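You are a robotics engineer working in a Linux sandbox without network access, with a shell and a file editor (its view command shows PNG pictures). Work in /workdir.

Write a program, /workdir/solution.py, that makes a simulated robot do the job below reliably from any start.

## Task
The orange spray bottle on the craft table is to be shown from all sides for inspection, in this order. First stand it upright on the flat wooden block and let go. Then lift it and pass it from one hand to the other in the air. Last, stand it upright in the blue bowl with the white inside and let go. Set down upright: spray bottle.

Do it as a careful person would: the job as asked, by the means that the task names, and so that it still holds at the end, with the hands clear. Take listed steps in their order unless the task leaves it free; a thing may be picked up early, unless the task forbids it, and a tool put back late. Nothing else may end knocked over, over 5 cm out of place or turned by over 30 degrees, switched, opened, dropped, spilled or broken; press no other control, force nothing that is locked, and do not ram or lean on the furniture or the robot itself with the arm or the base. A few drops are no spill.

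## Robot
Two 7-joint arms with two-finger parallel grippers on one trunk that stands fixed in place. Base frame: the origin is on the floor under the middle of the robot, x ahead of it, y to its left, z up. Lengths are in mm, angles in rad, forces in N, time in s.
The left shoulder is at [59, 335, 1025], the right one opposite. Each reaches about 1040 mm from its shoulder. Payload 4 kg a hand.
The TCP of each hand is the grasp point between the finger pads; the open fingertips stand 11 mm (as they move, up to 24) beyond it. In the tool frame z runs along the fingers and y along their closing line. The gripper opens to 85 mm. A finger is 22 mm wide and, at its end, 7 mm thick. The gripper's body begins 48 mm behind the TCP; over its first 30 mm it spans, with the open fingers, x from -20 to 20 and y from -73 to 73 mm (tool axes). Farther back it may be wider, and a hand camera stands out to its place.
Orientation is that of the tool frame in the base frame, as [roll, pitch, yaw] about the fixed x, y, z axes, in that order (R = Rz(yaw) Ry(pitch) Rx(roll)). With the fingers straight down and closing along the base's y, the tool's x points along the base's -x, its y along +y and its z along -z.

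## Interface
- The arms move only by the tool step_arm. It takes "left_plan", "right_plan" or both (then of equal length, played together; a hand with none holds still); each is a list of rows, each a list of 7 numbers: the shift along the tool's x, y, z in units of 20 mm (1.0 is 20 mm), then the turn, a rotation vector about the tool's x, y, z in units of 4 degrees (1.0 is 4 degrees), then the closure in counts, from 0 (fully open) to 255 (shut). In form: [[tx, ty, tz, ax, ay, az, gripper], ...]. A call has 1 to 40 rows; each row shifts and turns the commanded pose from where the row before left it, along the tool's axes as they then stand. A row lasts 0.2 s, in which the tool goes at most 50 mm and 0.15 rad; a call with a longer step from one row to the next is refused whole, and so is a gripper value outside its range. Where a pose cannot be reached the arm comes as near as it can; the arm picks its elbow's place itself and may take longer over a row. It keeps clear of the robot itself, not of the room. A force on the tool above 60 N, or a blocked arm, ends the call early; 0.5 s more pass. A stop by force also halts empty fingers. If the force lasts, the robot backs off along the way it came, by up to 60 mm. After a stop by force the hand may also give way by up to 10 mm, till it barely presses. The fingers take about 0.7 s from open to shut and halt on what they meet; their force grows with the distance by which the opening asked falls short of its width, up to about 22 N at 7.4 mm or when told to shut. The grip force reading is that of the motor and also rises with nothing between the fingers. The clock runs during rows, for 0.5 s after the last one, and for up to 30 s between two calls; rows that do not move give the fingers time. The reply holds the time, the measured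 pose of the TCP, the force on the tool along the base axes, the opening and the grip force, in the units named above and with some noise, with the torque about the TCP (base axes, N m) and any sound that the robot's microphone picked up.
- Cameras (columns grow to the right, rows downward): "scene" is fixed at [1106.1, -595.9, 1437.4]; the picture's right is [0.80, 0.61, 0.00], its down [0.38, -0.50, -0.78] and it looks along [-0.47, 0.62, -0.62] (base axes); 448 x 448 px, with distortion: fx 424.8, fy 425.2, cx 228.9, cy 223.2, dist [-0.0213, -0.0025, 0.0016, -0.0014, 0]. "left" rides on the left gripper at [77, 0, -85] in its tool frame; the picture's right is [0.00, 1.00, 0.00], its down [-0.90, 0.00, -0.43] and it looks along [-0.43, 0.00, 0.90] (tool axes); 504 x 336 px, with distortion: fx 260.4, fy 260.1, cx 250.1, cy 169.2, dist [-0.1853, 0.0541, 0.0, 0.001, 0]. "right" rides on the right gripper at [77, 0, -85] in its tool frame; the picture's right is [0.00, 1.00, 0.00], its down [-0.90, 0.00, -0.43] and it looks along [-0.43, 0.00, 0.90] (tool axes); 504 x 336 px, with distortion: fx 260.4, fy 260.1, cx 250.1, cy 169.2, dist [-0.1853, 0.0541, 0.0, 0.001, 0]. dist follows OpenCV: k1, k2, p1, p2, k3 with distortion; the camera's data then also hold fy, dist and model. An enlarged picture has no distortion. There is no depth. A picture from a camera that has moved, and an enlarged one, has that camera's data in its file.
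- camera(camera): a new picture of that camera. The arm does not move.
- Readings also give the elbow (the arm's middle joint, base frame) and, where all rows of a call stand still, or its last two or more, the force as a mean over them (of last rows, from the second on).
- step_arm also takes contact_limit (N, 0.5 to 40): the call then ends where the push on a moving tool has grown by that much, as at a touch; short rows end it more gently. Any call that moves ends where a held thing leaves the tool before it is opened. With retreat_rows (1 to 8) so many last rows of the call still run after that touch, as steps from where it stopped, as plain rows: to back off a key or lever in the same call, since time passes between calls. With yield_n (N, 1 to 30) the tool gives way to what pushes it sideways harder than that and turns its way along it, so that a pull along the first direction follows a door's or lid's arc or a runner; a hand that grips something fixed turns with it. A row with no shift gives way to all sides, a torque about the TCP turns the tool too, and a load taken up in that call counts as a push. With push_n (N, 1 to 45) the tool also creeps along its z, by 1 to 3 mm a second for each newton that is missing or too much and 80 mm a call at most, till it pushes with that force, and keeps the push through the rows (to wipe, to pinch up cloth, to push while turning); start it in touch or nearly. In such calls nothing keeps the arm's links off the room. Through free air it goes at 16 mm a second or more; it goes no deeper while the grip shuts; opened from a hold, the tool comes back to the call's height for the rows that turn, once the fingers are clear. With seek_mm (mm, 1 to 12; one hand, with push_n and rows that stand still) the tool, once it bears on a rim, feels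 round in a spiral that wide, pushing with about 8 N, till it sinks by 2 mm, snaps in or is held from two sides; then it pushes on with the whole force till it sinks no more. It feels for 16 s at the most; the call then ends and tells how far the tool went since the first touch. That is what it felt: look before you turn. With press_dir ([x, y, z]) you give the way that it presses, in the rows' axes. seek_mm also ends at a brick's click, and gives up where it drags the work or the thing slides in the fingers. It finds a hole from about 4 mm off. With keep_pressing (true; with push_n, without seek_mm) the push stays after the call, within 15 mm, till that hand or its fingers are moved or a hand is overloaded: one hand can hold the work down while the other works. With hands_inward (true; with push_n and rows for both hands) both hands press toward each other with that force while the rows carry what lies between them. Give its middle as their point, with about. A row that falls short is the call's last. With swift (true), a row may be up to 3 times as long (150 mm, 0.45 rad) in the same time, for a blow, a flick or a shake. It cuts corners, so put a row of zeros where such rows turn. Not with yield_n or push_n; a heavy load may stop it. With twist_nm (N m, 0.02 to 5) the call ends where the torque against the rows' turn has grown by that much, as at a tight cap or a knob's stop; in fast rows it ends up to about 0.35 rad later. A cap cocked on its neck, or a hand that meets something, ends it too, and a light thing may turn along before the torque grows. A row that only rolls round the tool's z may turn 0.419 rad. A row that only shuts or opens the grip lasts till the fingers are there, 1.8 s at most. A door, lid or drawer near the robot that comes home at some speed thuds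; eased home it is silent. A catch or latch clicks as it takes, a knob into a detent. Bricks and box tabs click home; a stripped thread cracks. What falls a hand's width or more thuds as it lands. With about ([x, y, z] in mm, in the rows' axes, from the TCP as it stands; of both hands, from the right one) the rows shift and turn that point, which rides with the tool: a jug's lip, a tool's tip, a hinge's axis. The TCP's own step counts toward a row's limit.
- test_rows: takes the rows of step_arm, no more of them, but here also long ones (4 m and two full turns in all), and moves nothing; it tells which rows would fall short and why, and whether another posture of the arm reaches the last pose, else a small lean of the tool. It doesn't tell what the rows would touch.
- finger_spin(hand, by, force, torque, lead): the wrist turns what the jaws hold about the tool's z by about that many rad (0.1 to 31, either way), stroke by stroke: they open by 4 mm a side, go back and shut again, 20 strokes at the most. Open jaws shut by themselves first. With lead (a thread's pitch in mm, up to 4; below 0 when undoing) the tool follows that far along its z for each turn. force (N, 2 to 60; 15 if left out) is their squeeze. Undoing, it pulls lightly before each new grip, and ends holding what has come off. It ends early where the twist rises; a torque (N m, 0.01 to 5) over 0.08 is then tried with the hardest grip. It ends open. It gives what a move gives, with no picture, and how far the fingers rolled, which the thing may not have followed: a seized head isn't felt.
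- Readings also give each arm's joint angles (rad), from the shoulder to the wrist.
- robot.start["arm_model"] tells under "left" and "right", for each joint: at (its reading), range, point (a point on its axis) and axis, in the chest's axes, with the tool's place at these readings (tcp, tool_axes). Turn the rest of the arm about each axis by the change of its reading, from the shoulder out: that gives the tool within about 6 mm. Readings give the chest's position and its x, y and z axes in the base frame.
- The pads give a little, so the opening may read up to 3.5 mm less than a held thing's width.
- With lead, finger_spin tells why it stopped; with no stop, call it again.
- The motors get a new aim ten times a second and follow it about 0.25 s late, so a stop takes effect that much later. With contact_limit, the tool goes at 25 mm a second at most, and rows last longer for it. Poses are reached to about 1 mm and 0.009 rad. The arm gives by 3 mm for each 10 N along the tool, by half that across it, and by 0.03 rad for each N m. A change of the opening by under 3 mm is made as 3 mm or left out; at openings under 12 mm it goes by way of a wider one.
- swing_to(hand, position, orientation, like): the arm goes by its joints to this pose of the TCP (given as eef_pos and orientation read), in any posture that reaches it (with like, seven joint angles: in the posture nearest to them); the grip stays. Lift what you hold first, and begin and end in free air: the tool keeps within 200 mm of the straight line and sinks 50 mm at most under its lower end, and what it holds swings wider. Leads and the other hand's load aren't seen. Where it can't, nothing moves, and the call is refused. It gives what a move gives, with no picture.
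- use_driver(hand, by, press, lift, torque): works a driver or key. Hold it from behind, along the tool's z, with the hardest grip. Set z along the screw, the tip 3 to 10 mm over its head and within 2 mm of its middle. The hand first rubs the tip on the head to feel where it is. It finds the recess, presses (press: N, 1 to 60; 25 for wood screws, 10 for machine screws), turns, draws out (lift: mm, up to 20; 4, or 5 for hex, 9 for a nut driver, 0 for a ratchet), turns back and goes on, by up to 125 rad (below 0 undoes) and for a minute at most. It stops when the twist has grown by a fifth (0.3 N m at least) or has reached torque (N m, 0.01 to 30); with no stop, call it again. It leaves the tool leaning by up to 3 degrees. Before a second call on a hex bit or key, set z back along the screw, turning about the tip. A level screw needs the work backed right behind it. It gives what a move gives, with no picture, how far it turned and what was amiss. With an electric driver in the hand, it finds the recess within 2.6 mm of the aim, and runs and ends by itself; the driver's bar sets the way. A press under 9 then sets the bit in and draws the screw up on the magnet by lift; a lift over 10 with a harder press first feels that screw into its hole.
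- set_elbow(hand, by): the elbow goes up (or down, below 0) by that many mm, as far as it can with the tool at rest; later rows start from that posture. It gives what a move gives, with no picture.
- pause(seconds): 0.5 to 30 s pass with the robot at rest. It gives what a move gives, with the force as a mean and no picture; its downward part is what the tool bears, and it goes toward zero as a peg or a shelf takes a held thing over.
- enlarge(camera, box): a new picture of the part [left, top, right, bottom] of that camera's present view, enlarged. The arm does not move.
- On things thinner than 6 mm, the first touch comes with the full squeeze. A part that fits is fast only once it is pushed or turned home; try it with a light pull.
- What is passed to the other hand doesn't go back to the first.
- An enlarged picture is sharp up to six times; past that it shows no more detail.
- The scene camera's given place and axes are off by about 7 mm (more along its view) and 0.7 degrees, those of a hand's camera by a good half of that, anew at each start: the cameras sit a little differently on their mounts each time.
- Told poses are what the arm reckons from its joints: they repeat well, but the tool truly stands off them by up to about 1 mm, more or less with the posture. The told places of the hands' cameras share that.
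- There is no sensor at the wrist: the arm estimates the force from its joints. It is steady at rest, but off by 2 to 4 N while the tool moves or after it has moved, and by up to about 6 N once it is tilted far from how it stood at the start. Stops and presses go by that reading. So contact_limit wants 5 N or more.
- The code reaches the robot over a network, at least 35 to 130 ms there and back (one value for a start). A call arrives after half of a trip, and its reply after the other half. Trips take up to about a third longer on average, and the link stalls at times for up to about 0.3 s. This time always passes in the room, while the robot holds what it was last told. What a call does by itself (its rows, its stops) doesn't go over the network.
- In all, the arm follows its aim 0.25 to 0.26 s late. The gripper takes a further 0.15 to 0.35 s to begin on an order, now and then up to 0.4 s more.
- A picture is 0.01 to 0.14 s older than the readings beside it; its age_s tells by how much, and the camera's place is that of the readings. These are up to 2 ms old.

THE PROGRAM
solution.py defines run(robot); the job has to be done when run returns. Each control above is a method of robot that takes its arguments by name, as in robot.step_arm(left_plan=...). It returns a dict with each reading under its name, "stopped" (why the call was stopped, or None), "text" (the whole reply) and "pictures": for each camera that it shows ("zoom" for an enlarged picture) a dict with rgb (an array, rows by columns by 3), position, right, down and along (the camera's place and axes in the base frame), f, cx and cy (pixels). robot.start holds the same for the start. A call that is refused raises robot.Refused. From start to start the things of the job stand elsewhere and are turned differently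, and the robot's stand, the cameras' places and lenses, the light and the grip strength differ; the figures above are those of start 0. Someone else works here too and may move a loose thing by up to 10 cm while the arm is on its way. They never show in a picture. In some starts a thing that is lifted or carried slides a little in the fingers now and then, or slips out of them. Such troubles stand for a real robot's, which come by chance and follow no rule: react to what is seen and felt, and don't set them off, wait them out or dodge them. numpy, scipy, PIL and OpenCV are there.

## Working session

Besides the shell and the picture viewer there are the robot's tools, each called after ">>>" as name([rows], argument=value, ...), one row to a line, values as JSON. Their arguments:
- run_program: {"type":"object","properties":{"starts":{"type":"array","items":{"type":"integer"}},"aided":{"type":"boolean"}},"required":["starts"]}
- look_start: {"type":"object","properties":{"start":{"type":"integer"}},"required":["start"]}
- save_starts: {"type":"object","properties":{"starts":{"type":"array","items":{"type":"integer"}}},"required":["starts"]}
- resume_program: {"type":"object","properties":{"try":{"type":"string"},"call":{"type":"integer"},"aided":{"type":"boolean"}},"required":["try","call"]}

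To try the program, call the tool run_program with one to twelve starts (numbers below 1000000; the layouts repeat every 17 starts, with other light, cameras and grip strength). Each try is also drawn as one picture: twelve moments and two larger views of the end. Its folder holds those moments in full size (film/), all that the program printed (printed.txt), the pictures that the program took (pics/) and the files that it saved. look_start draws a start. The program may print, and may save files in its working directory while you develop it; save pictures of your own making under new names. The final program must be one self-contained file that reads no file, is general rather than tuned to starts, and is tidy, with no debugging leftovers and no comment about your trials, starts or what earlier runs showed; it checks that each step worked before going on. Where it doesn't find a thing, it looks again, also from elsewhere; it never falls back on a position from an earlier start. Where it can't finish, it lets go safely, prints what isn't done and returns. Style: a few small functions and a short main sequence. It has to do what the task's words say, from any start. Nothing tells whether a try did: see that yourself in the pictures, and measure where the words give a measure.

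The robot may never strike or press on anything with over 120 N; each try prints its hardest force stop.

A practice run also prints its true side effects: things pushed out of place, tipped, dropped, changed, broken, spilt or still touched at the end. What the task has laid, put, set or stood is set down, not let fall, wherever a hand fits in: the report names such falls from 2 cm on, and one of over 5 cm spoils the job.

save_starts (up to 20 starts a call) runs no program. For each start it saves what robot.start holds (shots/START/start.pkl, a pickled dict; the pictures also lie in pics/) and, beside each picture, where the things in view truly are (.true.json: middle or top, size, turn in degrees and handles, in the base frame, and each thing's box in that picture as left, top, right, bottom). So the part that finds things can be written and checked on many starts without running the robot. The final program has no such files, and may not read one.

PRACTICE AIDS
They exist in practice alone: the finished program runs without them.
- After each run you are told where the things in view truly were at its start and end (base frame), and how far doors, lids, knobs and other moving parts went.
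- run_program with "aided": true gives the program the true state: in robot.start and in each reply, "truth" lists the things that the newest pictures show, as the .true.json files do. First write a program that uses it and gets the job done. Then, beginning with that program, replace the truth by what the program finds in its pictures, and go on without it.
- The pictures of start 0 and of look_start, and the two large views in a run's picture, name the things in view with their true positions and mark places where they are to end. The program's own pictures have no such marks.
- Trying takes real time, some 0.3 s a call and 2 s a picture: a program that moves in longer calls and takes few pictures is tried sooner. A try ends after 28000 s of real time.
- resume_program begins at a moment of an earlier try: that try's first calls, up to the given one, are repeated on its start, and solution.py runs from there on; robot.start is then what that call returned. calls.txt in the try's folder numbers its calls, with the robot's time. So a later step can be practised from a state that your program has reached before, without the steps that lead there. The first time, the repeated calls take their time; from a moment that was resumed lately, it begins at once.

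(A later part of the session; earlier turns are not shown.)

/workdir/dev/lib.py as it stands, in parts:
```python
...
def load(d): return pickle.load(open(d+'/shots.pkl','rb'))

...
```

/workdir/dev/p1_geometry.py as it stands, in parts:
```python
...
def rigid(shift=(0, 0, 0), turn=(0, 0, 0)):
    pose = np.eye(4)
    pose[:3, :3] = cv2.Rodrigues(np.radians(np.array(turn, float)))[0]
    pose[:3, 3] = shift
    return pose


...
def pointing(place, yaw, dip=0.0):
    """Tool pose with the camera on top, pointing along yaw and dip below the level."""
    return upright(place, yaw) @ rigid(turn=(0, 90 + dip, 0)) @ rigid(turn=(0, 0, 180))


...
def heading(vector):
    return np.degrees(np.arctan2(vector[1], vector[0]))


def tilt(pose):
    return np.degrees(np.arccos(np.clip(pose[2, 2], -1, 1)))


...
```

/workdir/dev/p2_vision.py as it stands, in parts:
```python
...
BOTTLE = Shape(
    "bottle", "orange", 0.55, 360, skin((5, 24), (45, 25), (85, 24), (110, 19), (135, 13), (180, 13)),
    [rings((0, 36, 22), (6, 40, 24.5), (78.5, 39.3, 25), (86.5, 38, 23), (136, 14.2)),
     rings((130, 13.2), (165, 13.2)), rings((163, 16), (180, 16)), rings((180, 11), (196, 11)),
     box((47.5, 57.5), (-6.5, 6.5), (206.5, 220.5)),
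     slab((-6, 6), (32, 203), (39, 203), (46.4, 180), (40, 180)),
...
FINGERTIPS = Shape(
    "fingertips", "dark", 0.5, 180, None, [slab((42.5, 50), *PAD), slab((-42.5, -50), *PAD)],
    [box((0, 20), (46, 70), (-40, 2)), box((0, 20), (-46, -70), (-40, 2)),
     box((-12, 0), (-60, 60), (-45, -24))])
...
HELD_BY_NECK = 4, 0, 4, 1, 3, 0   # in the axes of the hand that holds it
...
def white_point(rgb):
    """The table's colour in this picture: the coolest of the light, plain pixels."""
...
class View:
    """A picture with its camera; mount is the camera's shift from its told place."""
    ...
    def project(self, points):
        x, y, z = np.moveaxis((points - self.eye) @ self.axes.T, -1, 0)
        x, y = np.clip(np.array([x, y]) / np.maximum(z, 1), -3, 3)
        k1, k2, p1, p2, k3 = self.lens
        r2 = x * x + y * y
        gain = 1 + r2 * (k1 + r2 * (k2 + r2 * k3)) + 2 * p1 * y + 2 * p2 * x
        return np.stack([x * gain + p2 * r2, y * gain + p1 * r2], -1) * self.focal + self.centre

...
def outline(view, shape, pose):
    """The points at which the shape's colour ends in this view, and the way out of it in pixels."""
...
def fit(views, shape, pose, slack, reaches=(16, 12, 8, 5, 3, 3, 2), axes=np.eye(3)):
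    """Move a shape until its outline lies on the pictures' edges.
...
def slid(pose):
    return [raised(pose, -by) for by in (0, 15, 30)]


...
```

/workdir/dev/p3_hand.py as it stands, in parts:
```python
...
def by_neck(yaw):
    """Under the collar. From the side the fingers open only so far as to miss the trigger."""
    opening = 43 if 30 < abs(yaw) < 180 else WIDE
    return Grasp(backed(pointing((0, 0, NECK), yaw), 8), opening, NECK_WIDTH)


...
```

```bash
cd /workdir/dev; cat p1_geometry.py p2_vision.py; cat p9_debug.py; cat build.sh sum.sh show.sh
```

```text
"""Stand the spray bottle on the block, pass it between the hands, stand it in the bowl.

Lengths are in mm, angles in degrees, poses are 4 x 4 matrices in the base frame.
A thing's frame has its origin in the middle of its foot; the bottle's x is its nozzle's way.
"""
from collections import namedtuple
from contextlib import suppress
from itertools import product

import cv2
import numpy as np
from numpy.linalg import inv, norm
from scipy.spatial.transform import Rotation

TABLE = 760.0
BLOCK_HEIGHT, BOWL_HEIGHT, BOWL_RADIUS, BOWL_SEAT = 14.0, 68.0, 75.0, 11.0
NECK, SHOULDER, MIDDLE = 148.0, 86.0, (0, 0, 110)   # on the bottle
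NECK_WIDTH, BODY_WIDTH = 27.8, 50.5


# ---------------------------------------------------------------- poses

def rigid(shift=(0, 0, 0), turn=(0, 0, 0)):
    pose = np.eye(4)
    pose[:3, :3] = cv2.Rodrigues(np.radians(np.array(turn, float)))[0]
    pose[:3, 3] = shift
    return pose


def upright(place, yaw=0.0):
    return rigid(place, (0, 0, yaw))


def pointing(place, yaw, dip=0.0):
    """Tool pose with the camera on top, pointing along yaw and dip below the level."""
    return upright(place, yaw) @ rigid(turn=(0, 90 + dip, 0)) @ rigid(turn=(0, 0, 180))


def raised(pose, by):
    return rigid((0, 0, by)) @ pose


def backed(pose, by):
    return pose @ rigid((0, 0, -by))


def rocked(pose, turn, height):
    """The pose turned about the point at this height on its own axis."""
    return pose @ rigid((0, 0, height), turn) @ rigid((0, 0, -height))


def placed(pose, points):
    return np.asarray(points) @ pose[:3, :3].T + pose[:3, 3]


def heading(vector):
    return np.degrees(np.arctan2(vector[1], vector[0]))


def tilt(pose):
    return np.degrees(np.arccos(np.clip(pose[2, 2], -1, 1)))


def turn_between(a, b):
    return Rotation.from_matrix(a[:3, :3].T @ b[:3, :3]).as_rotvec(degrees=True)


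def apart(a, b):
    return norm(a[:2, 3] - b[:2, 3])


def at_height(pose, z):
    return raised(pose, z - pose[2, 3])


def passes(a, b, thing):
    """How near the way from pose a to pose b comes to a thing, seen from above."""
    return norm(np.linspace(a[:2, 3], b[:2, 3], 30) - thing[:2, 3], axis=1).min()


# ---------------------------------------------------------------- shapes

def rings(*sections):
    """Corners of a convex solid from its sections: (z, radius) or (z, half length, half width)."""
    t = np.linspace(0, 2 * np.pi, 32, endpoint=False)
    circle = np.c_[np.cos(t), np.sin(t)]
    oval = np.sign(circle) * np.abs(circle) ** 0.8
    return np.vstack([np.c_[(oval if len(size) > 1 else circle) * size, z + 0 * t]
                      for z, *size in sections])


def slab(ys, *side_view):
    return np.array([(x, y, z) for x, z in side_view for y in ys], float)


def box(xs, ys, zs):
    return np.array(list(product(xs, ys, zs)), float)


def skin(*profile):
    """Points and outward normals (as long as their patches) of a surface turned from (z, radius)."""
    profile = np.array([(r, 0, z) for z, r in profile], float)
    patches = (profile[1:] + profile[:-1]) / 2, np.cross((0, 1, 0), np.diff(profile, axis=0))
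    return np.hstack([placed(upright(0, yaw), patches) for yaw in range(0, 360, 30)])


# enough: the share of the outline that must be seen. period: the turn after which it looks the same.
# skin: where the colour shows at any turn. parts: convex solids of that colour, which covers hide
# and out of which holes are cut.
Shape = namedtuple("Shape", "name colour enough period skin parts covers holes", defaults=([], []))
BOTTLE = Shape(
    "bottle", "orange", 0.55, 360, skin((5, 24), (45, 25), (85, 24), (110, 19), (135, 13), (180, 13)),
    [rings((0, 36, 22), (6, 40, 24.5), (78.5, 39.3, 25), (86.5, 38, 23), (136, 14.2)),
     rings((130, 13.2), (165, 13.2)), rings((163, 16), (180, 16)), rings((180, 11), (196, 11)),
     box((47.5, 57.5), (-6.5, 6.5), (206.5, 220.5)),
     slab((-6, 6), (32, 203), (39, 203), (46.4, 180), (40, 180)),
     slab((-6, 6), (46.4, 180), (40, 180), (44.3, 156.3), (39.5, 156.3))],
    [slab((-13, 13), (45, 225), (-24, 222), (-30, 205), (-16, 194), (10, 194), (45, 205)),
     slab((-13, 13), (-24, 222), (-39, 185), (-33, 182), (-16, 194))])
BLOCK = Shape(
    "block", "wood", 0.5, 180, skin(*[(BLOCK_HEIGHT, r) for r in (54, 38, 22, 10)]),
    [box((-55, 55), (-40, 40), (0, BLOCK_HEIGHT))])
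WALL = (8, 38), (20, 53), (35, 63), (52, 70.5), (BOWL_HEIGHT, 74.5)
BOWL = Shape("bowl", "blue", 0.2, 1, skin(*WALL), [rings(*WALL)], holes=[rings(WALL[-1])])
PAD = (-10.5, -40), (10.5, -40), (10.5, 9), (8.5, 11), (-8.5, 11), (-10.5, 9)
FINGERTIPS = Shape(
    "fingertips", "dark", 0.5, 180, None, [slab((42.5, 50), *PAD), slab((-42.5, -50), *PAD)],
    [box((0, 20), (46, 70), (-40, 2)), box((0, 20), (-46, -70), (-40, 2)),
     box((-12, 0), (-60, 60), (-45, -24))])

# How freely a fit may shift a thing along and turn it about x, y and z.
ON_TABLE, STANDING, ANYHOW = (20, 20, 0, 0, 0, 30), (20, 20, 0, 2, 2, 30), (20, 20, 10, 10, 10, 30)
HELD_BY_BODY, ROCKING = (6, 6, 8, 3, 3, 1), (5, 5, 0, 3, 3, 6)
HELD_BY_NECK = 4, 0, 4, 1, 3, 0   # in the axes of the hand that holds it


# ---------------------------------------------------------------- seeing

def ramp(value, zero, one):
    return np.clip((value - zero) / (one - zero), 0, 1)


def white_point(rgb):
    """The table's colour in this picture: the coolest of the light, plain pixels."""
    rgb = rgb[::3, ::3].reshape(-1, 3)
    plain = rgb[(np.ptp(rgb, axis=1) < 0.3 * rgb.max(1)) & (rgb.min(1) > 90) & (rgb.max(1) < 250)]
    if len(plain) < 100:
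        return np.full(3, 180, np.float32)
    cool = plain[:, 2] / plain[:, 0]
    return np.median(plain[cool >= np.median(cool)], axis=0)


def colour_maps(rgb):
    """How orange, wooden, blue and dark each pixel is (0 to 1); NaN where it may be hidden."""
    r, g, b = np.moveaxis(rgb / white_point(rgb) + 0.02, 2, 0)
    light = np.maximum(np.maximum(r, g), b)
    warm, hue = (r - b) / r, (g - b) / np.maximum(r - b, 0.01)
    wood = ramp(warm, 0.15, 0.3) * ramp(warm, 0.74, 0.62) * ramp(hue, 0.42, 0.55)
    maps = {"orange": ramp(warm, 0.45, 0.7) * ramp(hue, 0.72, 0.6),
            "wood": cv2.morphologyEx(wood, cv2.MORPH_OPEN, np.ones((5, 5))),
            "blue": ramp((b - g) / b, 0.04, 0.3)}
    hidden = (light < 0.4) & (np.abs(r - b) < 0.3 * light)
    behind_bowl = cv2.dilate(maps["blue"], np.ones((3, 3))) > 0.8
    maps["orange"][hidden | behind_bowl] = maps["wood"][hidden] = maps["blue"][hidden] = np.nan
    maps["dark"] = ramp(light, 0.9, 0.25)
    return maps


class View:
    """A picture with its camera; mount is the camera's shift from its told place."""

    def __init__(self, picture, mount):
        self.axes = np.array([picture["right"], picture["down"], picture["along"]])
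        self.eye = picture["position"] + mount @ self.axes
        self.focal = np.array([picture["f"], picture.get("fy", picture["f"])])
        self.centre = np.array([picture["cx"], picture["cy"]])
        self.lens = picture.get("dist", np.zeros(5))
        rgb = cv2.GaussianBlur(picture["rgb"].astype(np.float32), (0, 0), 0.6)
        self.maps = dict(colour_maps(rgb), rgb=rgb)

    def project(self, points):
        x, y, z = np.moveaxis((points - self.eye) @ self.axes.T, -1, 0)
        x, y = np.clip(np.array([x, y]) / np.maximum(z, 1), -3, 3)
        k1, k2, p1, p2, k3 = self.lens
        r2 = x * x + y * y
        gain = 1 + r2 * (k1 + r2 * (k2 + r2 * k3)) + 2 * p1 * y + 2 * p2 * x
        return np.stack([x * gain + p2 * r2, y * gain + p1 * r2], -1) * self.focal + self.centre

    def scale(self, points):
        """Pixels per mm at these points."""
        return self.focal[0] / np.maximum((points - self.eye) @ self.axes[2], 20)

    def read(self, name, pixels):
        return cv2.remap(self.maps[name], pixels.astype(np.float32), None, cv2.INTER_LINEAR,
                         borderValue=[np.nan] * 3)

    def hide_behind(self, bottle):
        """Leave open what is behind the bottle."""
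        for solid in BOTTLE.parts + BOTTLE.covers:
            pixels = self.project(placed(bottle, solid * (1.1, 1.1, 1))).round().astype(np.int32)
            for colour in BLOCK.colour, BOWL.colour:
                cv2.fillConvexPoly(self.maps[colour], cv2.convexHull(pixels), np.nan)


def silhouette(view, corners):
    """Points every 2 mm round a convex solid as this view sees it, and their outward normals."""
    pixels = view.project(corners)
    loop = cv2.convexHull(pixels.astype(np.float32), returnPoints=False)[:, 0]
    loop = np.append(loop, loop[0])
    sides, scale = np.diff(pixels[loop], axis=0), view.scale(corners.mean(0))
    along = np.append(0, np.cumsum(norm(sides, axis=1)))
    at = np.arange(scale, along[-1], 2 * scale)
    sides = sides[np.searchsorted(along, at) - 1]
    points = np.stack([np.interp(at, along, c) for c in corners[loop].T], -1)
    return points, sides[:, ::-1] * (1, -1) / norm(sides, axis=1)[:, None]


def outline(view, shape, pose):
    """The points at which the shape's colour ends in this view, and the way out of it in pixels."""
    solids = [silhouette(view, placed(pose, solid)) for solid in shape.parts + shape.covers]
    pixels = [view.project(points) for points, _ in solids]
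    found = [np.c_[silhouette(view, placed(pose, hole))] * (1, 1, 1, -1, -1) for hole in shape.holes]
    for i, (points, normals) in enumerate(solids[:len(shape.parts)]):
        beside = pixels[i] + 1.5 * view.scale(points)[:, None] * normals
        free = np.ones(len(points), bool)
        for j, (_, faces) in enumerate(solids):
            if j != i and len(faces):
                free &= (beside @ faces.T > (pixels[j] * faces).sum(1)).any(1)
        found.append(np.c_[points, normals][free])
    return np.split(np.vstack(found), [3], axis=1)


def edges(view, shape, pose, reach):
    """Outline points, how a shift moves them outward, how far off their edges lie and how clear."""
    points, normals = outline(view, shape, pose)
    if not len(points):
        return points, points, np.zeros(0), np.zeros(0)
    pixels, scale = view.project(points), view.scale(points)
    span = max(reach * scale.mean(), 2.5)
    step = span / 14
    gap = int(np.ceil(max(1.8, 1.2 * scale.mean()) / step))
    offsets = np.arange(-14 - gap, 15 + gap) * step
    lines = pixels[:, None] + offsets[:, None] * normals[:, None]
    colour, rgb = view.read(shape.colour, lines), view.read("rgb", lines)
    near = np.lib.stride_tricks.sliding_window_view(colour, gap + 1, axis=1)
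    contrast = np.nan_to_num(near[:, :-gap].max(2) - near[:, gap:].min(2))
    slope = np.nan_to_num(norm(np.gradient(rgb, axis=1), axis=2))[:, gap:-gap]
    offsets = offsets[gap:-gap]
    response = np.maximum(contrast, 0) * slope
    best = (response * (1 - 0.6 * (offsets / span) ** 2)).argmax(1)
    peak = response ** 2 * (np.abs(offsets - offsets[best, None]) <= max(1.5, 1.1 * step)) + 1e-9
    rates = ((view.project(points + np.eye(3)[:, None]) - pixels) * normals).sum(2) / scale
    clear = ramp(contrast[range(len(best)), best], 0.08, 0.5)
    clear[np.isnan(colour).any(1) & (clear < 0.5)] = np.nan
    return points, rates.T, peak @ offsets / peak.sum(1) / scale, clear


def fit(views, shape, pose, slack, reaches=(16, 12, 8, 5, 3, 3, 2), axes=np.eye(3)):
    """Move a shape until its outline lies on the pictures' edges.

    slack tells how freely it may shift along and turn about the axes. Each camera may be
    off a little as well. Returns the pose and the share of its unhidden outline that was seen.
    """
    middle = np.vstack(shape.parts).mean(0)
    ranges = [norm(placed(pose, middle) - view.eye) for view in views]
    slack = np.append(slack, 0.006 * np.repeat(ranges, 3))
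    moved = np.zeros(len(slack))
    for reach in reaches:
        pivot, rows, seen = placed(pose, middle), [], []
        for i, (view, off) in enumerate(zip(views, (moved * slack)[6:].reshape(-1, 3))):
            points, rates, miss, clear = edges(view, shape, rigid(off) @ pose, reach)
            turning = np.radians(np.cross(points - off - pivot, rates))
            rows.append(np.c_[rates @ axes, turning @ axes, np.kron(np.eye(len(views))[i], rates),
                              miss, clear * 30 / (100 + ranges[i])])
            seen.extend(clear)
        rows = np.nan_to_num(np.vstack(rows))
        rates, miss, step = rows[:, :-2] * slack, rows[:, -2], 0 * moved
        for width in (1, 0.5, 0.3, 0.3):
            weighted = rates.T * rows[:, -1] / (1 + ((miss - rates @ step) / (width * reach)) ** 2)
            step = np.linalg.solve(weighted @ rates + np.eye(len(step)), weighted @ miss - moved)
        moved += step
        shift, turn = (step * slack)[:6].reshape(2, 3) @ axes.T
        pose = rigid(pivot + shift, turn) @ rigid(-pivot) @ pose
    return pose, np.nansum(seen) / max(np.isfinite(seen).sum(), 0.7 * len(seen) / len(views), 1)


def likely_places(views, shape, stance, count):
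    """Where on the table, in this stance, the shape's colour shows on its skin and not beside it."""
    spots = np.array(list(product(range(620, 1020, 8), range(-520, 660, 8), [0])), float)
    points, normals = placed(stance, shape.skin[0]), shape.skin[1] @ stance[:3, :3].T
    areas, score = norm(normals, axis=1), 0
    for view in views:
        toward = view.eye - spots - points.mean(0)
        facing = toward / norm(toward, axis=1)[:, None] @ normals.T
        on, beside = [view.read(shape.colour, view.project(spots[:, None] + points + out))
                      for out in (0, 28 * normals / areas[:, None])]
        score += np.average(np.nan_to_num(on), 1, np.maximum(facing, 0) + 1e-9)
        score -= np.nansum(beside * (np.abs(facing) < 0.3 * areas), axis=1) * 3 / len(areas)
    for _ in range(count):
        best = spots[score.argmax()]
        yield rigid(best) @ stance
        score[norm(spots - best, axis=1) < 70] = -np.inf


def best_fit(views, shape, guesses, slack, trusted=False, **options):
    """The fitted pose that shows most of the outline; None if that is too little, unless trusted."""
    fits = [fit(views, shape, guess, slack, **options) for guess in guesses]
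    pose, share = max(fits, key=lambda found: found[1] - 0.007 * tilt(found[0]))
    return pose if trusted or share > shape.enough else None


def slid(pose):
    return [raised(pose, -by) for by in (0, 15, 30)]


def turned(shape, *poses):
    return [pose @ upright(0, yaw) for pose in poses for yaw in range(0, shape.period, 45)]


def search(views, shape, last_seen):
    """Look for a standing thing round where it was last seen, then all over the table."""
    places = [*likely_places(views, shape, upright((0, 0, TABLE)), 3)]
    if last_seen is not None:
        nearby = [place for place in places if apart(place, last_seen) < 140]
        found = best_fit(views, shape, turned(shape, last_seen, *nearby[:1]), ON_TABLE)
        if found is not None:
            return found
    return best_fit(views, shape, turned(shape, *places), ON_TABLE)


# ================= debug wrapper (development only)
import pickle as _pk, time as _time, sys as _sys
np.set_printoptions(suppress=True, precision=1, linewidth=200)
_TR, _SH, _ST = {}, [], {}
def _true(name):
    k={'bottle':'small spray bottle','block':'wooden base','bowl':'cereal bowl'}.get(name)
    if k not in _TR: return None
    b=_TR[k]
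    if name=='bottle': return upright([*b['centre'][:2],b['centre'][2]-112.3],b['yaw']+180)@rigid((-9.5,0,0))
    return upright([*b['centre'][:2],760],b.get('yaw',0))
class _Spy:
    def __init__(s,robot): s._r=robot; s.start=robot.start; s.Refused=robot.Refused; s.n=0; s._note(robot.start); s.last=dict(robot.start)
    def _note(s,r):
        for t in r.get('truth',[]):
            o=_TR.get(t['name'])
            if o and t['name'] in ('wooden base','cereal bowl') and norm(np.subtract(o['centre'],t['centre']))>2: print('   !!MOVED',t['name'],o['centre'],t['centre'])
            if o and t['name']=='small spray bottle' and norm(np.subtract(o['centre'],t['centre']))>12 and not any(h.grasp for h in _ST['job'].hands): print('   !!MOVED bottle',o['centre'],t['centre'])
            _TR[t['name']]=t
    def __getattr__(s,name):
        def f(**k):
            r=getattr(s._r,name)(**k); s.n+=1; s._note(r); s.last.update(r)
            st=[]; fr=_sys._getframe(2)
            while fr and fr.f_code.co_name not in ('run','advance'): st.append(fr.f_code.co_name); fr=fr.f_back
            st='/'.join(x for x in st[::-1] if x[0]!='<')
            if name in('camera','enlarge'):
                _SH.append(dict(n=s.n,tag=st,cam=k['camera'],pic=dict(list(r['pictures'].values())[0]),truth={a:b for a,b in _TR.items() if a in('small spray bottle','wooden base','cereal bowl')},tool={h.name:h.pose for h in _ST['job'].hands},mount={h.name:h.mount for h in _ST['job'].hands}[k['camera']]))
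                return r
            h=k.get('hand') or ('left' if 'left_plan' in k else 'right'); b=_TR.get('small spray bottle')
            extra=[l for l in r['text'].split('\n') if l and not l.startswith(('t:','left','right','chest','stop'))]
            print(s.n,st,h[0],r['t'],np.round(r[h+'_eef_pos']),'op',r[h+'_opening'],'F',np.round(r[h+'_contact_force']),'el',np.round(r[h+'_elbow']),'q',np.round(r[h+'_joint angles'],1),*(['B',b['centre'],b['yaw'],b['tilt']] if b else []),'STOP '+r['stopped'] if r['stopped'] else '',extra or '')
            return r
        return f
_fit, _best = fit, best_fit
def _rep(tag,shape,pose,shares):
    t=_true(shape.name); e=''
    if t is not None:
        mid=(9.5,0,112.3) if shape is BOTTLE else (0,0,0); per=360 if shape is BOTTLE else 180
        e='err %s yaw %.1f'%(placed(pose,mid)-placed(t,mid),(heading(pose[:3,0])-heading(t[:3,0])+per/2)%per-per/2)
    if shape is BOTTLE and t is not None: e+=' truetilt %s'%_TR['small spray bottle']['tilt']
    print('   #',tag,shape.name,pose[:3,3],'yaw %.0f tilt %.1f'%(heading(pose[:3,0]),tilt(pose)),'share %.2f'%shares,e)
def fit(views,shape,*a,**k):
    r=_fit(views,shape,*a,**k)
    if 'all' in _ST: _ST['all'].append(r)
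    else: _rep(_sys._getframe(1).f_code.co_name,shape,*r)
    return r
def best_fit(views,shape,*a,**k):
    _ST['all']=[]; r=_best(views,shape,*a,**k); al=_ST.pop('all')
    _rep(_sys._getframe(1).f_code.co_name+('*' if r is not None else ' NONE'),shape,*max(al,key=lambda f:f[1].sum())); return r
_run, _init = run, Job.__init__
def _i(self,robot): _init(self,robot); _ST['job']=self
Job.__init__=_i
_sf=Job.try_stand
def try_stand(self,hand,stance):
    W=_TR.get('cereal bowl'); off=placed(inv(stance),[*W['centre'][:2],771])[1] if W else 0
    r=_sf(self,hand,stance); b=_TR.get('small spray bottle')
    print('   !!FREE' if not r else '   !!LEANS%+d'%r,b['tilt'] if b else '','(%.1f)'%off); return r
Job.try_stand=try_stand
_S=Setback.__init__
def _si(self,*a): print('   !!SETBACK',*a); _S(self,*a)
Setback.__init__=_si
def run(robot):
    t=_time.time(); c=_time.process_time()
    try: _run(_Spy(robot))
    finally:
        _pk.dump(_SH,open('shots.pkl','wb')); print('END done',_ST['job'].done,'real %.0f cpu %.0f'%(_time.time()-t,_time.process_time()-c)); print(' '*3000)
_hs=Job.has_slid
def has_slid(self,hand):
    r=_hs(self,hand)
    if r: print('   !!REGRIP now')
    return r
Job.has_slid=has_slid
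#!/bin/bash
cd /workdir/dev
cat p1_geometry.py p2_vision.py p3_hand.py p4_job.py > ../solution.py
[ "$1" = debug ] && cat p9_debug.py >> ../solution.py
[ -n "$2" ] && cat $2 >> ../solution.py
cd ..; python -c "import solution" && wc -l solution.py
#!/bin/bash
# brief of a run
for d in $(ls -d /workdir/runs/$1_* | sort -V); do echo "$(basename $d): $(grep -hE '!!|END|Not done|Error' $d/printed.txt | sed 's/  */ /g' | cut -c1-110 | uniq -c | sed 's/^ *1 //;s/^ *//' | head -14 | tr '\n' ';')"; done
#!/bin/bash
# show.sh run start pattern lines
f=/workdir/runs/$1_start$2/printed.txt; n=$(grep -n -m1 "$3" $f | cut -d: -f1); sed -n "$n,\$p" $f | grep -v '^the' | sed -E 's/el \[[^]]*\] q \[[^]]*\]//; s/\.0//g; s/\. / /g; s/pass_over.//; s/set_down.//; s/\/step//;s/ +/ /g;s/STOP.*/STOP/' | cut -c1-125 | head -$4
```

```bash
cd /workdir/runs/033_start252; python -c "
from PIL import Image
ims=[Image.open('pics/'+n+'.png').convert('RGB') for n in ['017_right','032_zoom','034_zoom','051_right']]
W=Image.new('RGB',(1200,900))
for i,im in enumerate(ims):
    im.thumbnail((600,450)); s=min(600/im.width,450/im.height); im=im.resize((int(im.width*s),int(im.height*s))); W.paste(im,((i%2)*600,(i//2)*450))
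W.save('/tmp/a252.png')"
```

```text
(no output)
```

View /tmp/a252.png

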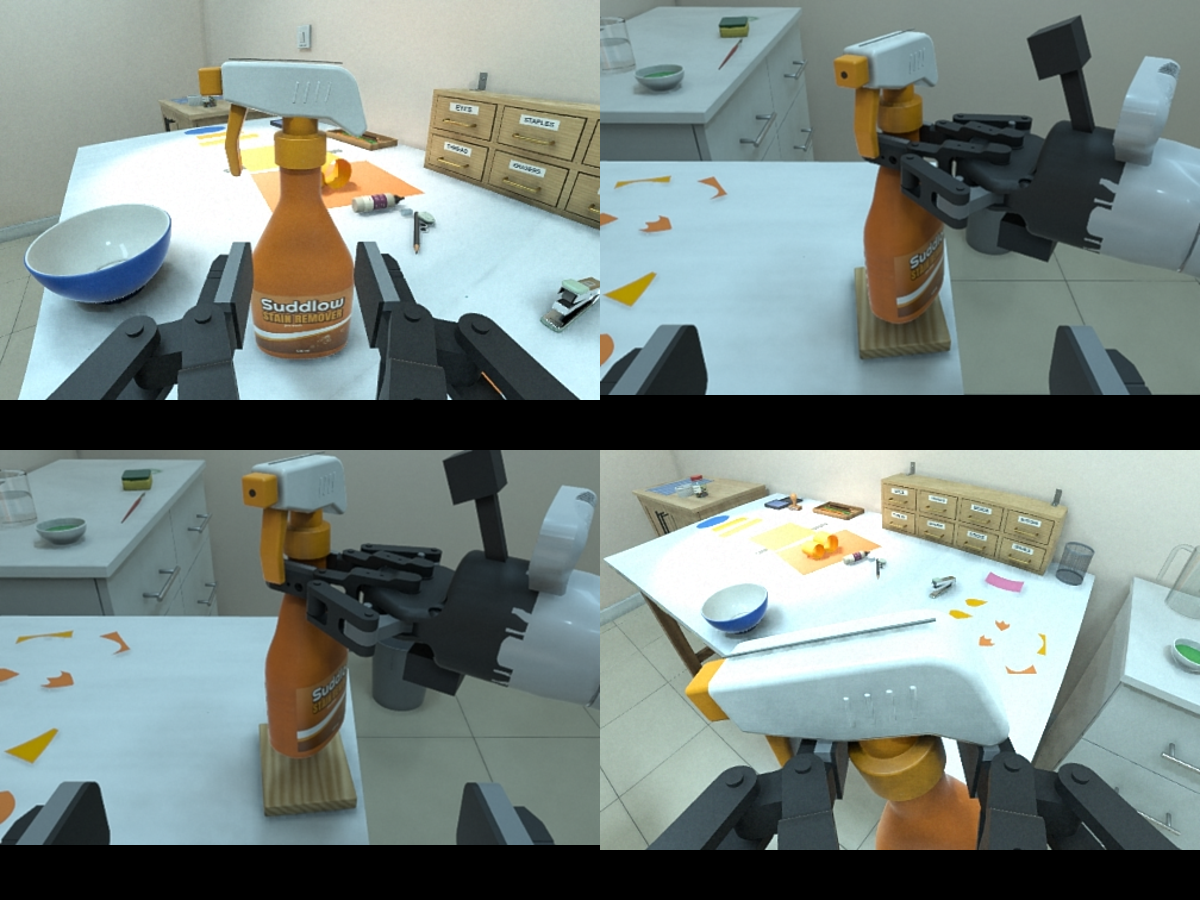

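```bash
cd /workdir; cp -r dev/p1_geometry.py dev/p2_vision.py dev/p3_hand.py dev/p4_job.py $(mkdir -p dev/v3; echo dev/v3); cp solution.py dev/clean_v3.py
cat > solution.py <<'E'
import numpy as np
def show(r,tag):
    b=[t for t in r.get('truth',[]) if t['name']=='small spray bottle']
    print(tag,r['t'],r['right_eef_pos'],r['right_orientation'],r['right_opening'],r['right_contact_force'],r.get('stopped'),[(t['centre'],t['yaw'],t['tilt']) for t in b])
def run(robot):
    show(robot.start,'start')
    show(robot.camera(camera='left'),'left')
    show(robot.camera(camera='right'),'right')
E
```

```text
(no output)
```

>>> resume_program(try="033_start252", call=32, aided=true)

```text
start 252: the program crashed; ended at 70 s after 1 calls; force stops 0; side effects: spray is still touched; picture: runs/034_start252/film.png
truly, at the start (base frame, mm): small spray bottle middle [888.0, -94.0, 872.0], turned -31.0 degrees; wooden base middle [723.0, -267.0, 767.0], turned 97.0 degrees; cereal bowl middle [755.0, 72.0, 794.0], turned 38.0 degrees
truly, at the end (base frame, mm): small spray bottle middle [730.0, -244.0, 890.0], turned -104.0 degrees; wooden base middle [723.0, -267.0, 767.0], turned 97.0 degrees; cereal bowl middle [755.0, 72.0, 794.0], turned 38.0 degrees; small spray bottle trigger middle [732.0, -220.0, 960.0], turned to -0.0 degrees (shut 0.0, open 20.0); paper beak middle [985.0, -215.0, 761.0], its own corners [[974.0, -201.0, 761.0], [981.0, -232.0, 761.0], [996.0, -229.0, 761.0], [989.0, -198.0, 761.0]], 100% lying open; paper tail middle [990.0, -300.0, 761.0], its own corners [[982.0, -271.0, 761.0], [977.0, -319.0, 762.0], [984.0, -322.0, 762.0], [1018.0, -288.0, 761.0]], 100% lying open; paper foot middle [1016.0, -411.0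, 761.0], its own corners [[1007.0, -398.0, 761.0], [1001.0, -414.0, 760.0], [1023.0, -431.0, 761.0], [1035.0, -400.0, 762.0]], 100% lying open; paper wing middle [1070.0, -325.0, 761.0], its own corners [[1049.0, -311.0, 761.0], [1078.0, -352.0, 762.0], [1081.0, -351.0, 762.0], [1077.0, -300.0, 761.0]], 100% lying open; paper offcut middle [976.0, -503.0, 761.0], its own corners [[953.0, -483.0, 762.0], [987.0, -532.0, 761.0], [1007.0, -518.0, 761.0], [973.0, -469.0, 762.0]], 100% lying open; stapler top middle [1130.0, -238.0, 795.0], turned to -8.8 degrees (shut -9.0, open -140.0); paper foot middle [1091.0, -420.0, 761.0], its own corners [[1077.0, -415.0, 761.0], [1081.0, -431.0, 760.0], [1109.0, -433.0, 761.0], [1100.0, -400.0, 762.0]], 100% lying open
truly, parts that move: small spray bottle trigger turns from 0 (shut) to 20 (open) degrees: -0 at the start, -0 to -0 on the way, -0 at the end; stapler top turns from -9 (shut) to -140 (open) degrees: -8.8 at the start, -8.8 to -8.8 on the way, -8.8 at the end; staple magazine turns from -7 (shut) to 2 (open) degrees: -6.6 at the start, -6.6 to -6.6 on the way, -6.6 at the end
start 70.2 [716.9, -259.0, 933.1] [-0.016, -1.532, 2.644] 43.6 [-0.3, -0.4, 0.4] None [([730.0, -244.0, 890.0], -104.0, 7)]
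Traceback (most recent call last):
  File "solution.py", line 7, in run
    show(robot.camera(camera='left'),'left')
    ~~~~^^^^^^^^^^^^^^^^^^^^^^^^^^^^^^^^^^^^
  File "solution.py", line 4, in show
    print(tag,r['t'],r['right_eef_pos'],r['right_orientation'],r['right_opening'],r['right_contact_force'],r.get('stopped'),[(t['centre'],t['yaw'],t['tilt']) for t in b])
              ~^^^^^
KeyError: 't'
```

>>> resume_program(try="033_start252", call=33, aided=true)

```text
start 252: the program crashed; ended at 73 s after 1 calls; force stops 0; side effects: spray is still touched; spray trigger is still touched; picture: runs/035_start252/film.png
truly, at the start (base frame, mm): small spray bottle middle [888.0, -94.0, 872.0], turned -31.0 degrees; wooden base middle [723.0, -267.0, 767.0], turned 97.0 degrees; cereal bowl middle [755.0, 72.0, 794.0], turned 38.0 degrees
truly, at the end (base frame, mm): small spray bottle middle [661.0, -210.0, 883.0], turned -107.0 degrees; wooden base middle [723.0, -267.0, 767.0], turned 97.0 degrees; cereal bowl middle [755.0, 72.0, 794.0], turned 38.0 degrees; small spray bottle trigger middle [641.0, -167.0, 940.0], turned to -0.0 degrees (shut 0.0, open 20.0); paper beak middle [985.0, -215.0, 761.0], its own corners [[974.0, -201.0, 761.0], [981.0, -232.0, 761.0], [996.0, -229.0, 761.0], [989.0, -198.0, 761.0]], 100% lying open; paper tail middle [990.0, -300.0, 761.0], its own corners [[982.0, -271.0, 761.0], [977.0, -319.0, 762.0], [984.0, -322.0, 762.0], [1018.0, -288.0, 761.0]], 100% lying open
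truly, parts that move: small spray bottle trigger turns from 0 (shut) to 20 (open) degrees: -0 at the start, -0 to -0 on the way, -0 at the end; stapler top turns from -9 (shut) to -140 (open) degrees: -8.8 at the start, -8.8 to -8.8 on the way, -8.8 at the end
start 72.9 [629.6, -209.9, 929.3] [-0.049, -1.532, 2.679] 43.2 [1.0, -0.7, -2.6] None [([661.0, -210.0, 883.0], -107.0, 29)]
Traceback (most recent call last):
  File "solution.py", line 7, in run
    show(robot.camera(camera='left'),'left')
    ~~~~^^^^^^^^^^^^^^^^^^^^^^^^^^^^^^^^^^^^
  File "solution.py", line 4, in show
    print(tag,r['t'],r['right_eef_pos'],r['right_orientation'],r['right_opening'],r['right_contact_force'],r.get('stopped'),[(t['centre'],t['yaw'],t['tilt']) for t in b])
              ~^^^^^
KeyError: 't'
```

```bash
cd /workdir; cat > solution.py <<'E'
def run(robot):
    r=robot.start
    b=[t for t in r.get('truth',[]) if t['name']=='small spray bottle']
    print(r['t'],r['right_eef_pos'],r['right_orientation'],r['right_opening'],r['right_contact_force'],r.get('stopped'),[(t['centre'],t['yaw'],t['tilt']) for t in b])
E
cat runs/033_start252/pics/032_zoom.json
```

```text
{"position": [725.3, 74.3, 1089.3], "right": [-1.0, 0.004, 0.0033], "down": [-0.0005, 0.5512, -0.8344], "along": [-0.0052, -0.8343, -0.5512], "f": 404.3, "cx": 255.9, "cy": 179.2, "age_s": 0.04}
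```

>>> resume_program(try="033_start252", call=24, aided=true)

```text
start 252: the program ran to its end; ended at 62 s after 0 calls; force stops 0; side effects: spray is still touched; picture: runs/036_start252/film.png
truly, at the start (base frame, mm): small spray bottle middle [888.0, -94.0, 872.0], turned -31.0 degrees; wooden base middle [723.0, -267.0, 767.0], turned 97.0 degrees; cereal bowl middle [755.0, 72.0, 794.0], turned 38.0 degrees
truly, at the end (base frame, mm): small spray bottle middle [723.0, -246.0, 907.0], turned -120.0 degrees; wooden base middle [723.0, -267.0, 767.0], turned 97.0 degrees; cereal bowl middle [755.0, 72.0, 794.0], turned 38.0 degrees; small spray bottle trigger middle [742.0, -220.0, 975.0], turned to -0.0 degrees (shut 0.0, open 20.0); paper beak middle [985.0, -215.0, 761.0], its own corners [[974.0, -201.0, 761.0], [981.0, -232.0, 761.0], [996.0, -229.0, 761.0], [989.0, -198.0, 761.0]], 100% lying open; paper tail middle [990.0, -300.0, 761.0], its own corners [[982.0, -271.0, 761.0], [977.0, -319.0, 762.0], [984.0, -322.0, 762.0], [1018.0, -288.0, 761.0]], 100% lying open; paper foot middle [1016.0, -411.0, 761.0], its own corners [[1007.0, -398.0, 761.0], [1001.0, -414.0, 760.0], [1023.0, -431.0, 761.0], [1035.0, -400.0, 762.0]], 100% lying open; paper wing middle [1070.0, -325.0, 761.0], its own corners [[1049.0, -311.0, 761.0], [1078.0, -352.0, 762.0], [1081.0, -351.0, 762.0], [1077.0, -300.0, 761.0]], 100% lying open; paper offcut middle [976.0, -503.0, 761.0], its own corners [[953.0, -483.0, 762.0], [987.0, -532.0, 761.0], [1007.0, -518.0, 761.0], [973.0, -469.0, 762.0]], 100% lying open; stapler top middle [1130.0, -238.0, 795.0], turned to -8.8 degrees (shut -9.0, open -140.0)
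truly, parts that move: small spray bottle trigger turns from 0 (shut) to 20 (open) degrees: -0 at the start, -0 to -0 on the way, -0 at the end; stapler top turns from -9 (shut) to -140 (open) degrees: -8.8 at the start, -8.8 to -8.8 on the way, -8.8 at the end; staple magazine turns from -7 (shut) to 2 (open) degrees: -6.6 at the start, -6.6 to -6.6 on the way, -6.6 at the end
61.6 [718.4, -253.0, 943.1] [1.484, -1.565, 1.147] 28.1 [-1.4, -0.3, -5.4] None [([723.0, -246.0, 907.0], -120.0, 3)]
```

>>> resume_program(try="033_start252", call=26, aided=true)

```text
start 252: the program ran to its end; ended at 63 s after 0 calls; force stops 0; side effects: spray is still touched; picture: runs/037_start252/film.png
truly, at the start (base frame, mm): small spray bottle middle [888.0, -94.0, 872.0], turned -31.0 degrees; wooden base middle [723.0, -267.0, 767.0], turned 97.0 degrees; cereal bowl middle [755.0, 72.0, 794.0], turned 38.0 degrees
truly, at the end (base frame, mm): small spray bottle middle [724.0, -252.0, 925.0], turned -120.0 degrees; wooden base middle [723.0, -267.0, 767.0], turned 97.0 degrees; cereal bowl middle [755.0, 72.0, 794.0], turned 38.0 degrees; small spray bottle trigger middle [740.0, -225.0, 993.0], turned to -0.0 degrees (shut 0.0, open 20.0); paper beak middle [985.0, -215.0, 761.0], its own corners [[974.0, -201.0, 761.0], [981.0, -232.0, 761.0], [996.0, -229.0, 761.0], [989.0, -198.0, 761.0]], 100% lying open; paper tail middle [990.0, -300.0, 761.0], its own corners [[982.0, -271.0, 761.0], [977.0, -319.0, 762.0], [984.0, -322.0, 762.0], [1018.0, -288.0, 761.0]], 100% lying open; paper foot middle [1016.0, -411.0, 761.0], its own corners [[1007.0, -398.0, 761.0], [1001.0, -414.0, 760.0], [1023.0, -431.0, 761.0], [1035.0, -400.0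, 762.0]], 100% lying open; paper wing middle [1070.0, -325.0, 761.0], its own corners [[1049.0, -311.0, 761.0], [1078.0, -352.0, 762.0], [1081.0, -351.0, 762.0], [1077.0, -300.0, 761.0]], 100% lying open; paper offcut middle [976.0, -503.0, 761.0], its own corners [[953.0, -483.0, 762.0], [987.0, -532.0, 761.0], [1007.0, -518.0, 761.0], [973.0, -469.0, 762.0]], 100% lying open; stapler top middle [1130.0, -238.0, 795.0], turned to -8.8 degrees (shut -9.0, open -140.0)
truly, parts that move: small spray bottle trigger turns from 0 (shut) to 20 (open) degrees: -0 at the start, -0 to -0 on the way, -0 at the end; stapler top turns from -9 (shut) to -140 (open) degrees: -8.8 at the start, -8.8 to -8.8 on the way, -8.8 at the end
62.8 [718.0, -258.4, 960.9] [-0.012, -1.534, 2.642] 28.1 [-2.5, -0.3, -5.9] None [([724.0, -252.0, 925.0], -120.0, 1)]
```

>>> resume_program(try="033_start252", call=29, aided=true)

```text
start 252: the program ran to its end; ended at 66 s after 0 calls; force stops 0; side effects: spray is still touched; picture: runs/038_start252/film.png
truly, at the start (base frame, mm): small spray bottle middle [888.0, -94.0, 872.0], turned -31.0 degrees; wooden base middle [723.0, -267.0, 767.0], turned 97.0 degrees; cereal bowl middle [755.0, 72.0, 794.0], turned 38.0 degrees
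truly, at the end (base frame, mm): small spray bottle middle [723.0, -253.0, 903.0], turned -120.0 degrees; wooden base middle [723.0, -267.0, 767.0], turned 97.0 degrees; cereal bowl middle [755.0, 72.0, 794.0], turned 38.0 degrees; small spray bottle trigger middle [739.0, -226.0, 971.0], turned to -0.0 degrees (shut 0.0, open 20.0); paper beak middle [985.0, -215.0, 761.0], its own corners [[974.0, -201.0, 761.0], [981.0, -232.0, 761.0], [996.0, -229.0, 761.0], [989.0, -198.0, 761.0]], 100% lying open; paper tail middle [990.0, -300.0, 761.0], its own corners [[982.0, -271.0, 761.0], [977.0, -319.0, 762.0], [984.0, -322.0, 762.0], [1018.0, -288.0, 761.0]], 100% lying open; paper foot middle [1016.0, -411.0, 761.0], its own corners [[1007.0, -398.0, 761.0], [1001.0, -414.0, 760.0], [1023.0, -431.0, 761.0], [1035.0, -400.0, 762.0]], 100% lying open; paper wing middle [1070.0, -325.0, 761.0], its own corners [[1049.0, -311.0, 761.0], [1078.0, -352.0, 762.0], [1081.0, -351.0, 762.0], [1077.0, -300.0, 761.0]], 100% lying open; paper offcut middle [976.0, -503.0, 761.0], its own corners [[953.0, -483.0, 762.0], [987.0, -532.0, 761.0], [1007.0, -518.0, 761.0], [973.0, -469.0, 762.0]], 100% lying open; stapler top middle [1130.0, -238.0, 795.0], turned to -8.8 degrees (shut -9.0, open -140.0); paper foot middle [1091.0, -420.0, 761.0], its own corners [[1077.0, -415.0, 761.0], [1081.0, -431.0, 760.0], [1109.0, -433.0, 761.0], [1100.0, -400.0, 762.0]], 100% lying open
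truly, parts that move: small spray bottle trigger turns from 0 (shut) to 20 (open) degrees: -0 at the start, -0 to -0 on the way, -0 at the end; stapler top turns from -9 (shut) to -140 (open) degrees: -8.8 at the start, -8.8 to -8.8 on the way, -8.8 at the end
66.1 [717.0, -259.2, 938.9] [-0.009, -1.532, 2.637] 28.1 [-0.7, -0.4, -5.8] None [([723.0, -253.0, 903.0], -120.0, 1)]
```

```bash
cd /workdir; cp dev/clean_v3.py solution.py; cat > dev/t252.py <<'E'
import sys,json; sys.path.insert(0,'/workdir')
from solution import *
from PIL import Image
np.set_printoptions(suppress=True,precision=2)
D='/workdir/runs/033_start252/pics/'
def pic(n):
    p=json.load(open(D+n+'.json')); p={k:(np.array(v) if isinstance(v,list) else v) for k,v in p.items()}; p['rgb']=np.array(Image.open(D+n+'.png').convert('RGB')); return p
v=View(pic('006_left'),np.zeros(3)); pose=pointing((560,500,1090),-35,18)
seen,share=fit([v],FINGERTIPS,pose,slack=(20,20,20,0,0,0),reaches=(12,9,6,4,3,2,1.5,1)); mount=v.axes@(pose-seen)[:3,3]; print('mount',mount,share)
outs=[]
for n,pos,ori in (('032_zoom',[718.4,-253.0,943.1],[1.484,-1.565,1.147]),('034_zoom',[718.0,-258.4,960.9],[-0.012,-1.534,2.642])):
    tool=rigid(pos,Rotation.from_euler('xyz',ori).as_rotvec(degrees=True))
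    b=tool@inv(by_neck(-90).tool); print('nominal',b[:3,3],heading(b[:3,0]))
    p=pic(n); v=View(p,mount); print('white',white_point(v.maps['rgb']))
    im=p['rgb'].copy()
    for g,c in zip(slid(b),[(0,255,0),(255,255,0),(255,0,255)]):
        f,s=fit([v],BOTTLE,g,HELD_BY_NECK,axes=tool[:3,:3]); print(f[:3,3],tilt(f),s)
        for q in v.project(outline(v,BOTTLE,f)[0]): cv2.circle(im,tuple(map(int,q)),1,c,-1)
    m=v.maps['orange']; mm=np.dstack([np.nan_to_num(m)*255]*3); mm[np.isnan(m)]=(0,0,160)
    outs.append(np.hstack([im,mm.astype(np.uint8)]))
w=max(o.shape[1] for o in outs)
Image.fromarray(np.vstack([np.pad(o,((0,0),(0,w-o.shape[1]),(0,0))) for o in outs])).save('/tmp/b252.png')
E
python dev/t252.py
```

```text
mount [-2.53  2.01 25.87] 0.6388081920390226
nominal [ 725.03 -257.69  795.11] 60.74511277570368
white [160.52 196.16 209.06]
[ 721.01 -255.39  788.74] 2.5711309059049796 0.6881308841265841
[ 722.82 -256.39  780.28] 2.371954324652934 0.8321573132666472
[ 723.67 -256.75  774.46] 2.2803408577288073 0.8626150211817781
nominal [ 729.75 -264.92  813.29] 60.6883654827426
white [153.14 187.37 199.58]
[ 725.91 -262.7   806.06] 0.2670510518531216 0.6777543934113389
[ 727.58 -263.65  797.54] 0.17942192504927315 0.8600144562897859
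[ 728.32 -264.03  791.94] 0.14598988351950226 0.8794819867169416
```

View /tmp/b252.png

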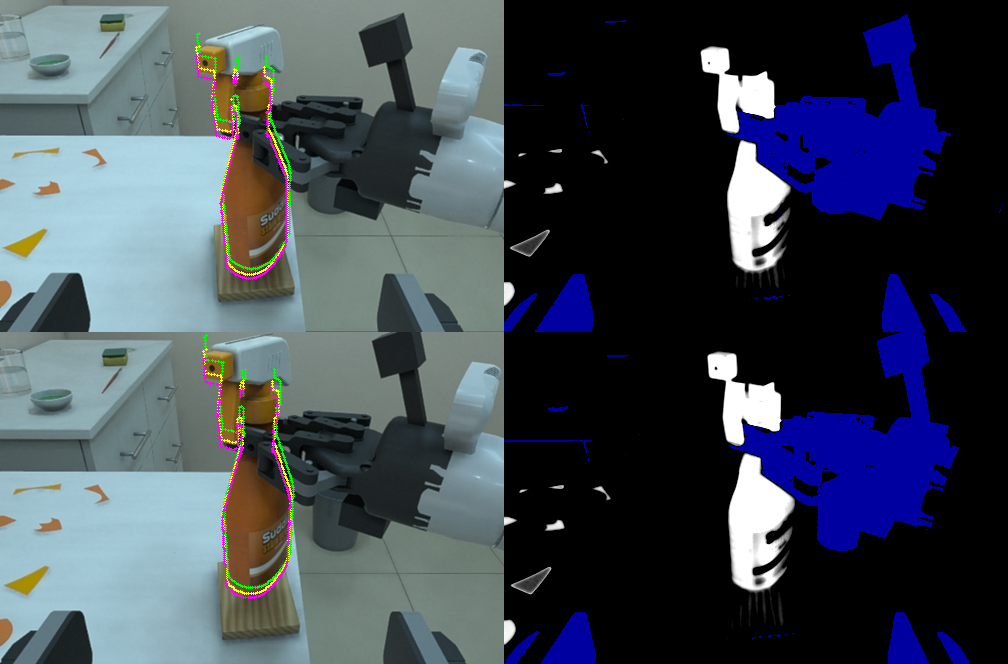

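```bash
cd /workdir; cat > dev/tcal.py <<'E'
import sys,json,glob,os,pickle; sys.path.insert(0,'/workdir')
from solution import *
from PIL import Image
np.set_printoptions(suppress=True,precision=1)
def pic(f):
    p=json.load(open(f[:-4]+'.json')); p={k:(np.array(v) if isinstance(v,list) else v) for k,v in p.items()}; p['rgb']=np.array(Image.open(f).convert('RGB')); return p
def cases():
    seen=set()
    for d in sorted(glob.glob('/workdir/runs/0[1-9]*_start*'),reverse=True):
        s=int(d.split('start')[1])
        if s in seen: continue
        fs=[sorted(f for f in glob.glob(d+'/pics/*_%s.png'%c) if '/000_' not in f)[:1] for c in('right','left')]
        if not all(fs): continue
        ps=[pic(f[0]) for f in fs]
        if abs(abs(ps[0]['position'][1])-533)>15 or abs(abs(ps[1]['position'][1])-533)>15: continue
        seen.add(s)
        for p,side,f in zip(ps,(-1,1),fs): yield s,side,p,pointing((560,500*side,1090),-35*side,18)
if __name__=='__main__':
    C=list(cases()); pickle.dump(C,open('/workdir/dev/cal.pkl','wb')); R=[]
    for s,side,p,pose in C:
        v=View(p,np.zeros(3))
        seen,share=fit([v],FINGERTIPS,pose,slack=(20,20,20,0,0,0),reaches=(12,9,6,4,3,2,1.5,1)); m=v.axes@(pose-seen)[:3,3]
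        R.append([s,side,*m,share*100])
        if s==252 and side==1:
            im=cv2.resize(p['rgb'],None,fx=2,fy=2)
            for P,c in (seen,(255,0,0)),(pose,(0,255,0)):
                for q in v.project(outline(v,FINGERTIPS,P)[0]): cv2.circle(im,tuple(map(int,q*2+.5)),2,c,-1)
            Image.fromarray(im).save('/tmp/c252.png')
    R=np.array(R); print(len(R),'mean',R[:,2:].mean(0),'sd',R[:,2:].std(0))
    print(R[np.argsort(R[:,5])[:12]]); print(R[np.argsort(-norm(R[:,2:5],axis=1))[:12]])
E
python dev/tcal.py
```

```text
188 mean [ 0.2 -0.3  0.3 89. ] sd [2.5 2.5 5.2 4.1]
[[252.    1.   -2.5   2.   25.9  63.9]
 [202.   -1.   -4.    2.1   1.4  70.6]
 [130.   -1.   -2.2  -3.6  -7.9  76. ]
 [113.   -1.   -0.2  -3.3   1.8  78.9]
 [147.   -1.   -1.1   0.1   2.3  81.1]
 [ 15.   -1.   -1.1   1.   -0.4  81.3]
 [144.    1.    3.1  -0.3  -0.4  81.9]
 [236.   -1.   -1.3  -2.4  -2.9  82.5]
 [117.   -1.   -0.7   3.2   5.4  82.5]
 [123.   -1.   -1.3   2.4  -7.2  82.8]
 [104.    1.    1.    2.4   0.1  83. ]
 [140.   -1.   -2.8   3.5  -8.7  83.2]]
[[252.    1.   -2.5   2.   25.9  63.9]
 [120.   -1.   -2.7   6.3  17.6  86.8]
 [114.   -1.    4.4   5.6 -13.4  92.3]
 [234.   -1.   -3.4   3.1 -12.8  90. ]
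 [254.    1.   -1.3   1.6  11.4  92. ]
 [205.    1.    0.3   2.4 -11.   88.8]
 [221.   -1.   -1.1  -4.3 -10.2  90.3]
 [ 16.   -1.    0.4  -0.3 -10.6  85.8]
 [109.    1.   -5.7   2.    8.4  94. ]
 [134.   -1.    1.1  -3.5  -9.2  89.4]
 [144.   -1.   -0.8  -0.2  -9.8  87.3]
 [140.   -1.   -2.8   3.5  -8.7  83.2]]
```

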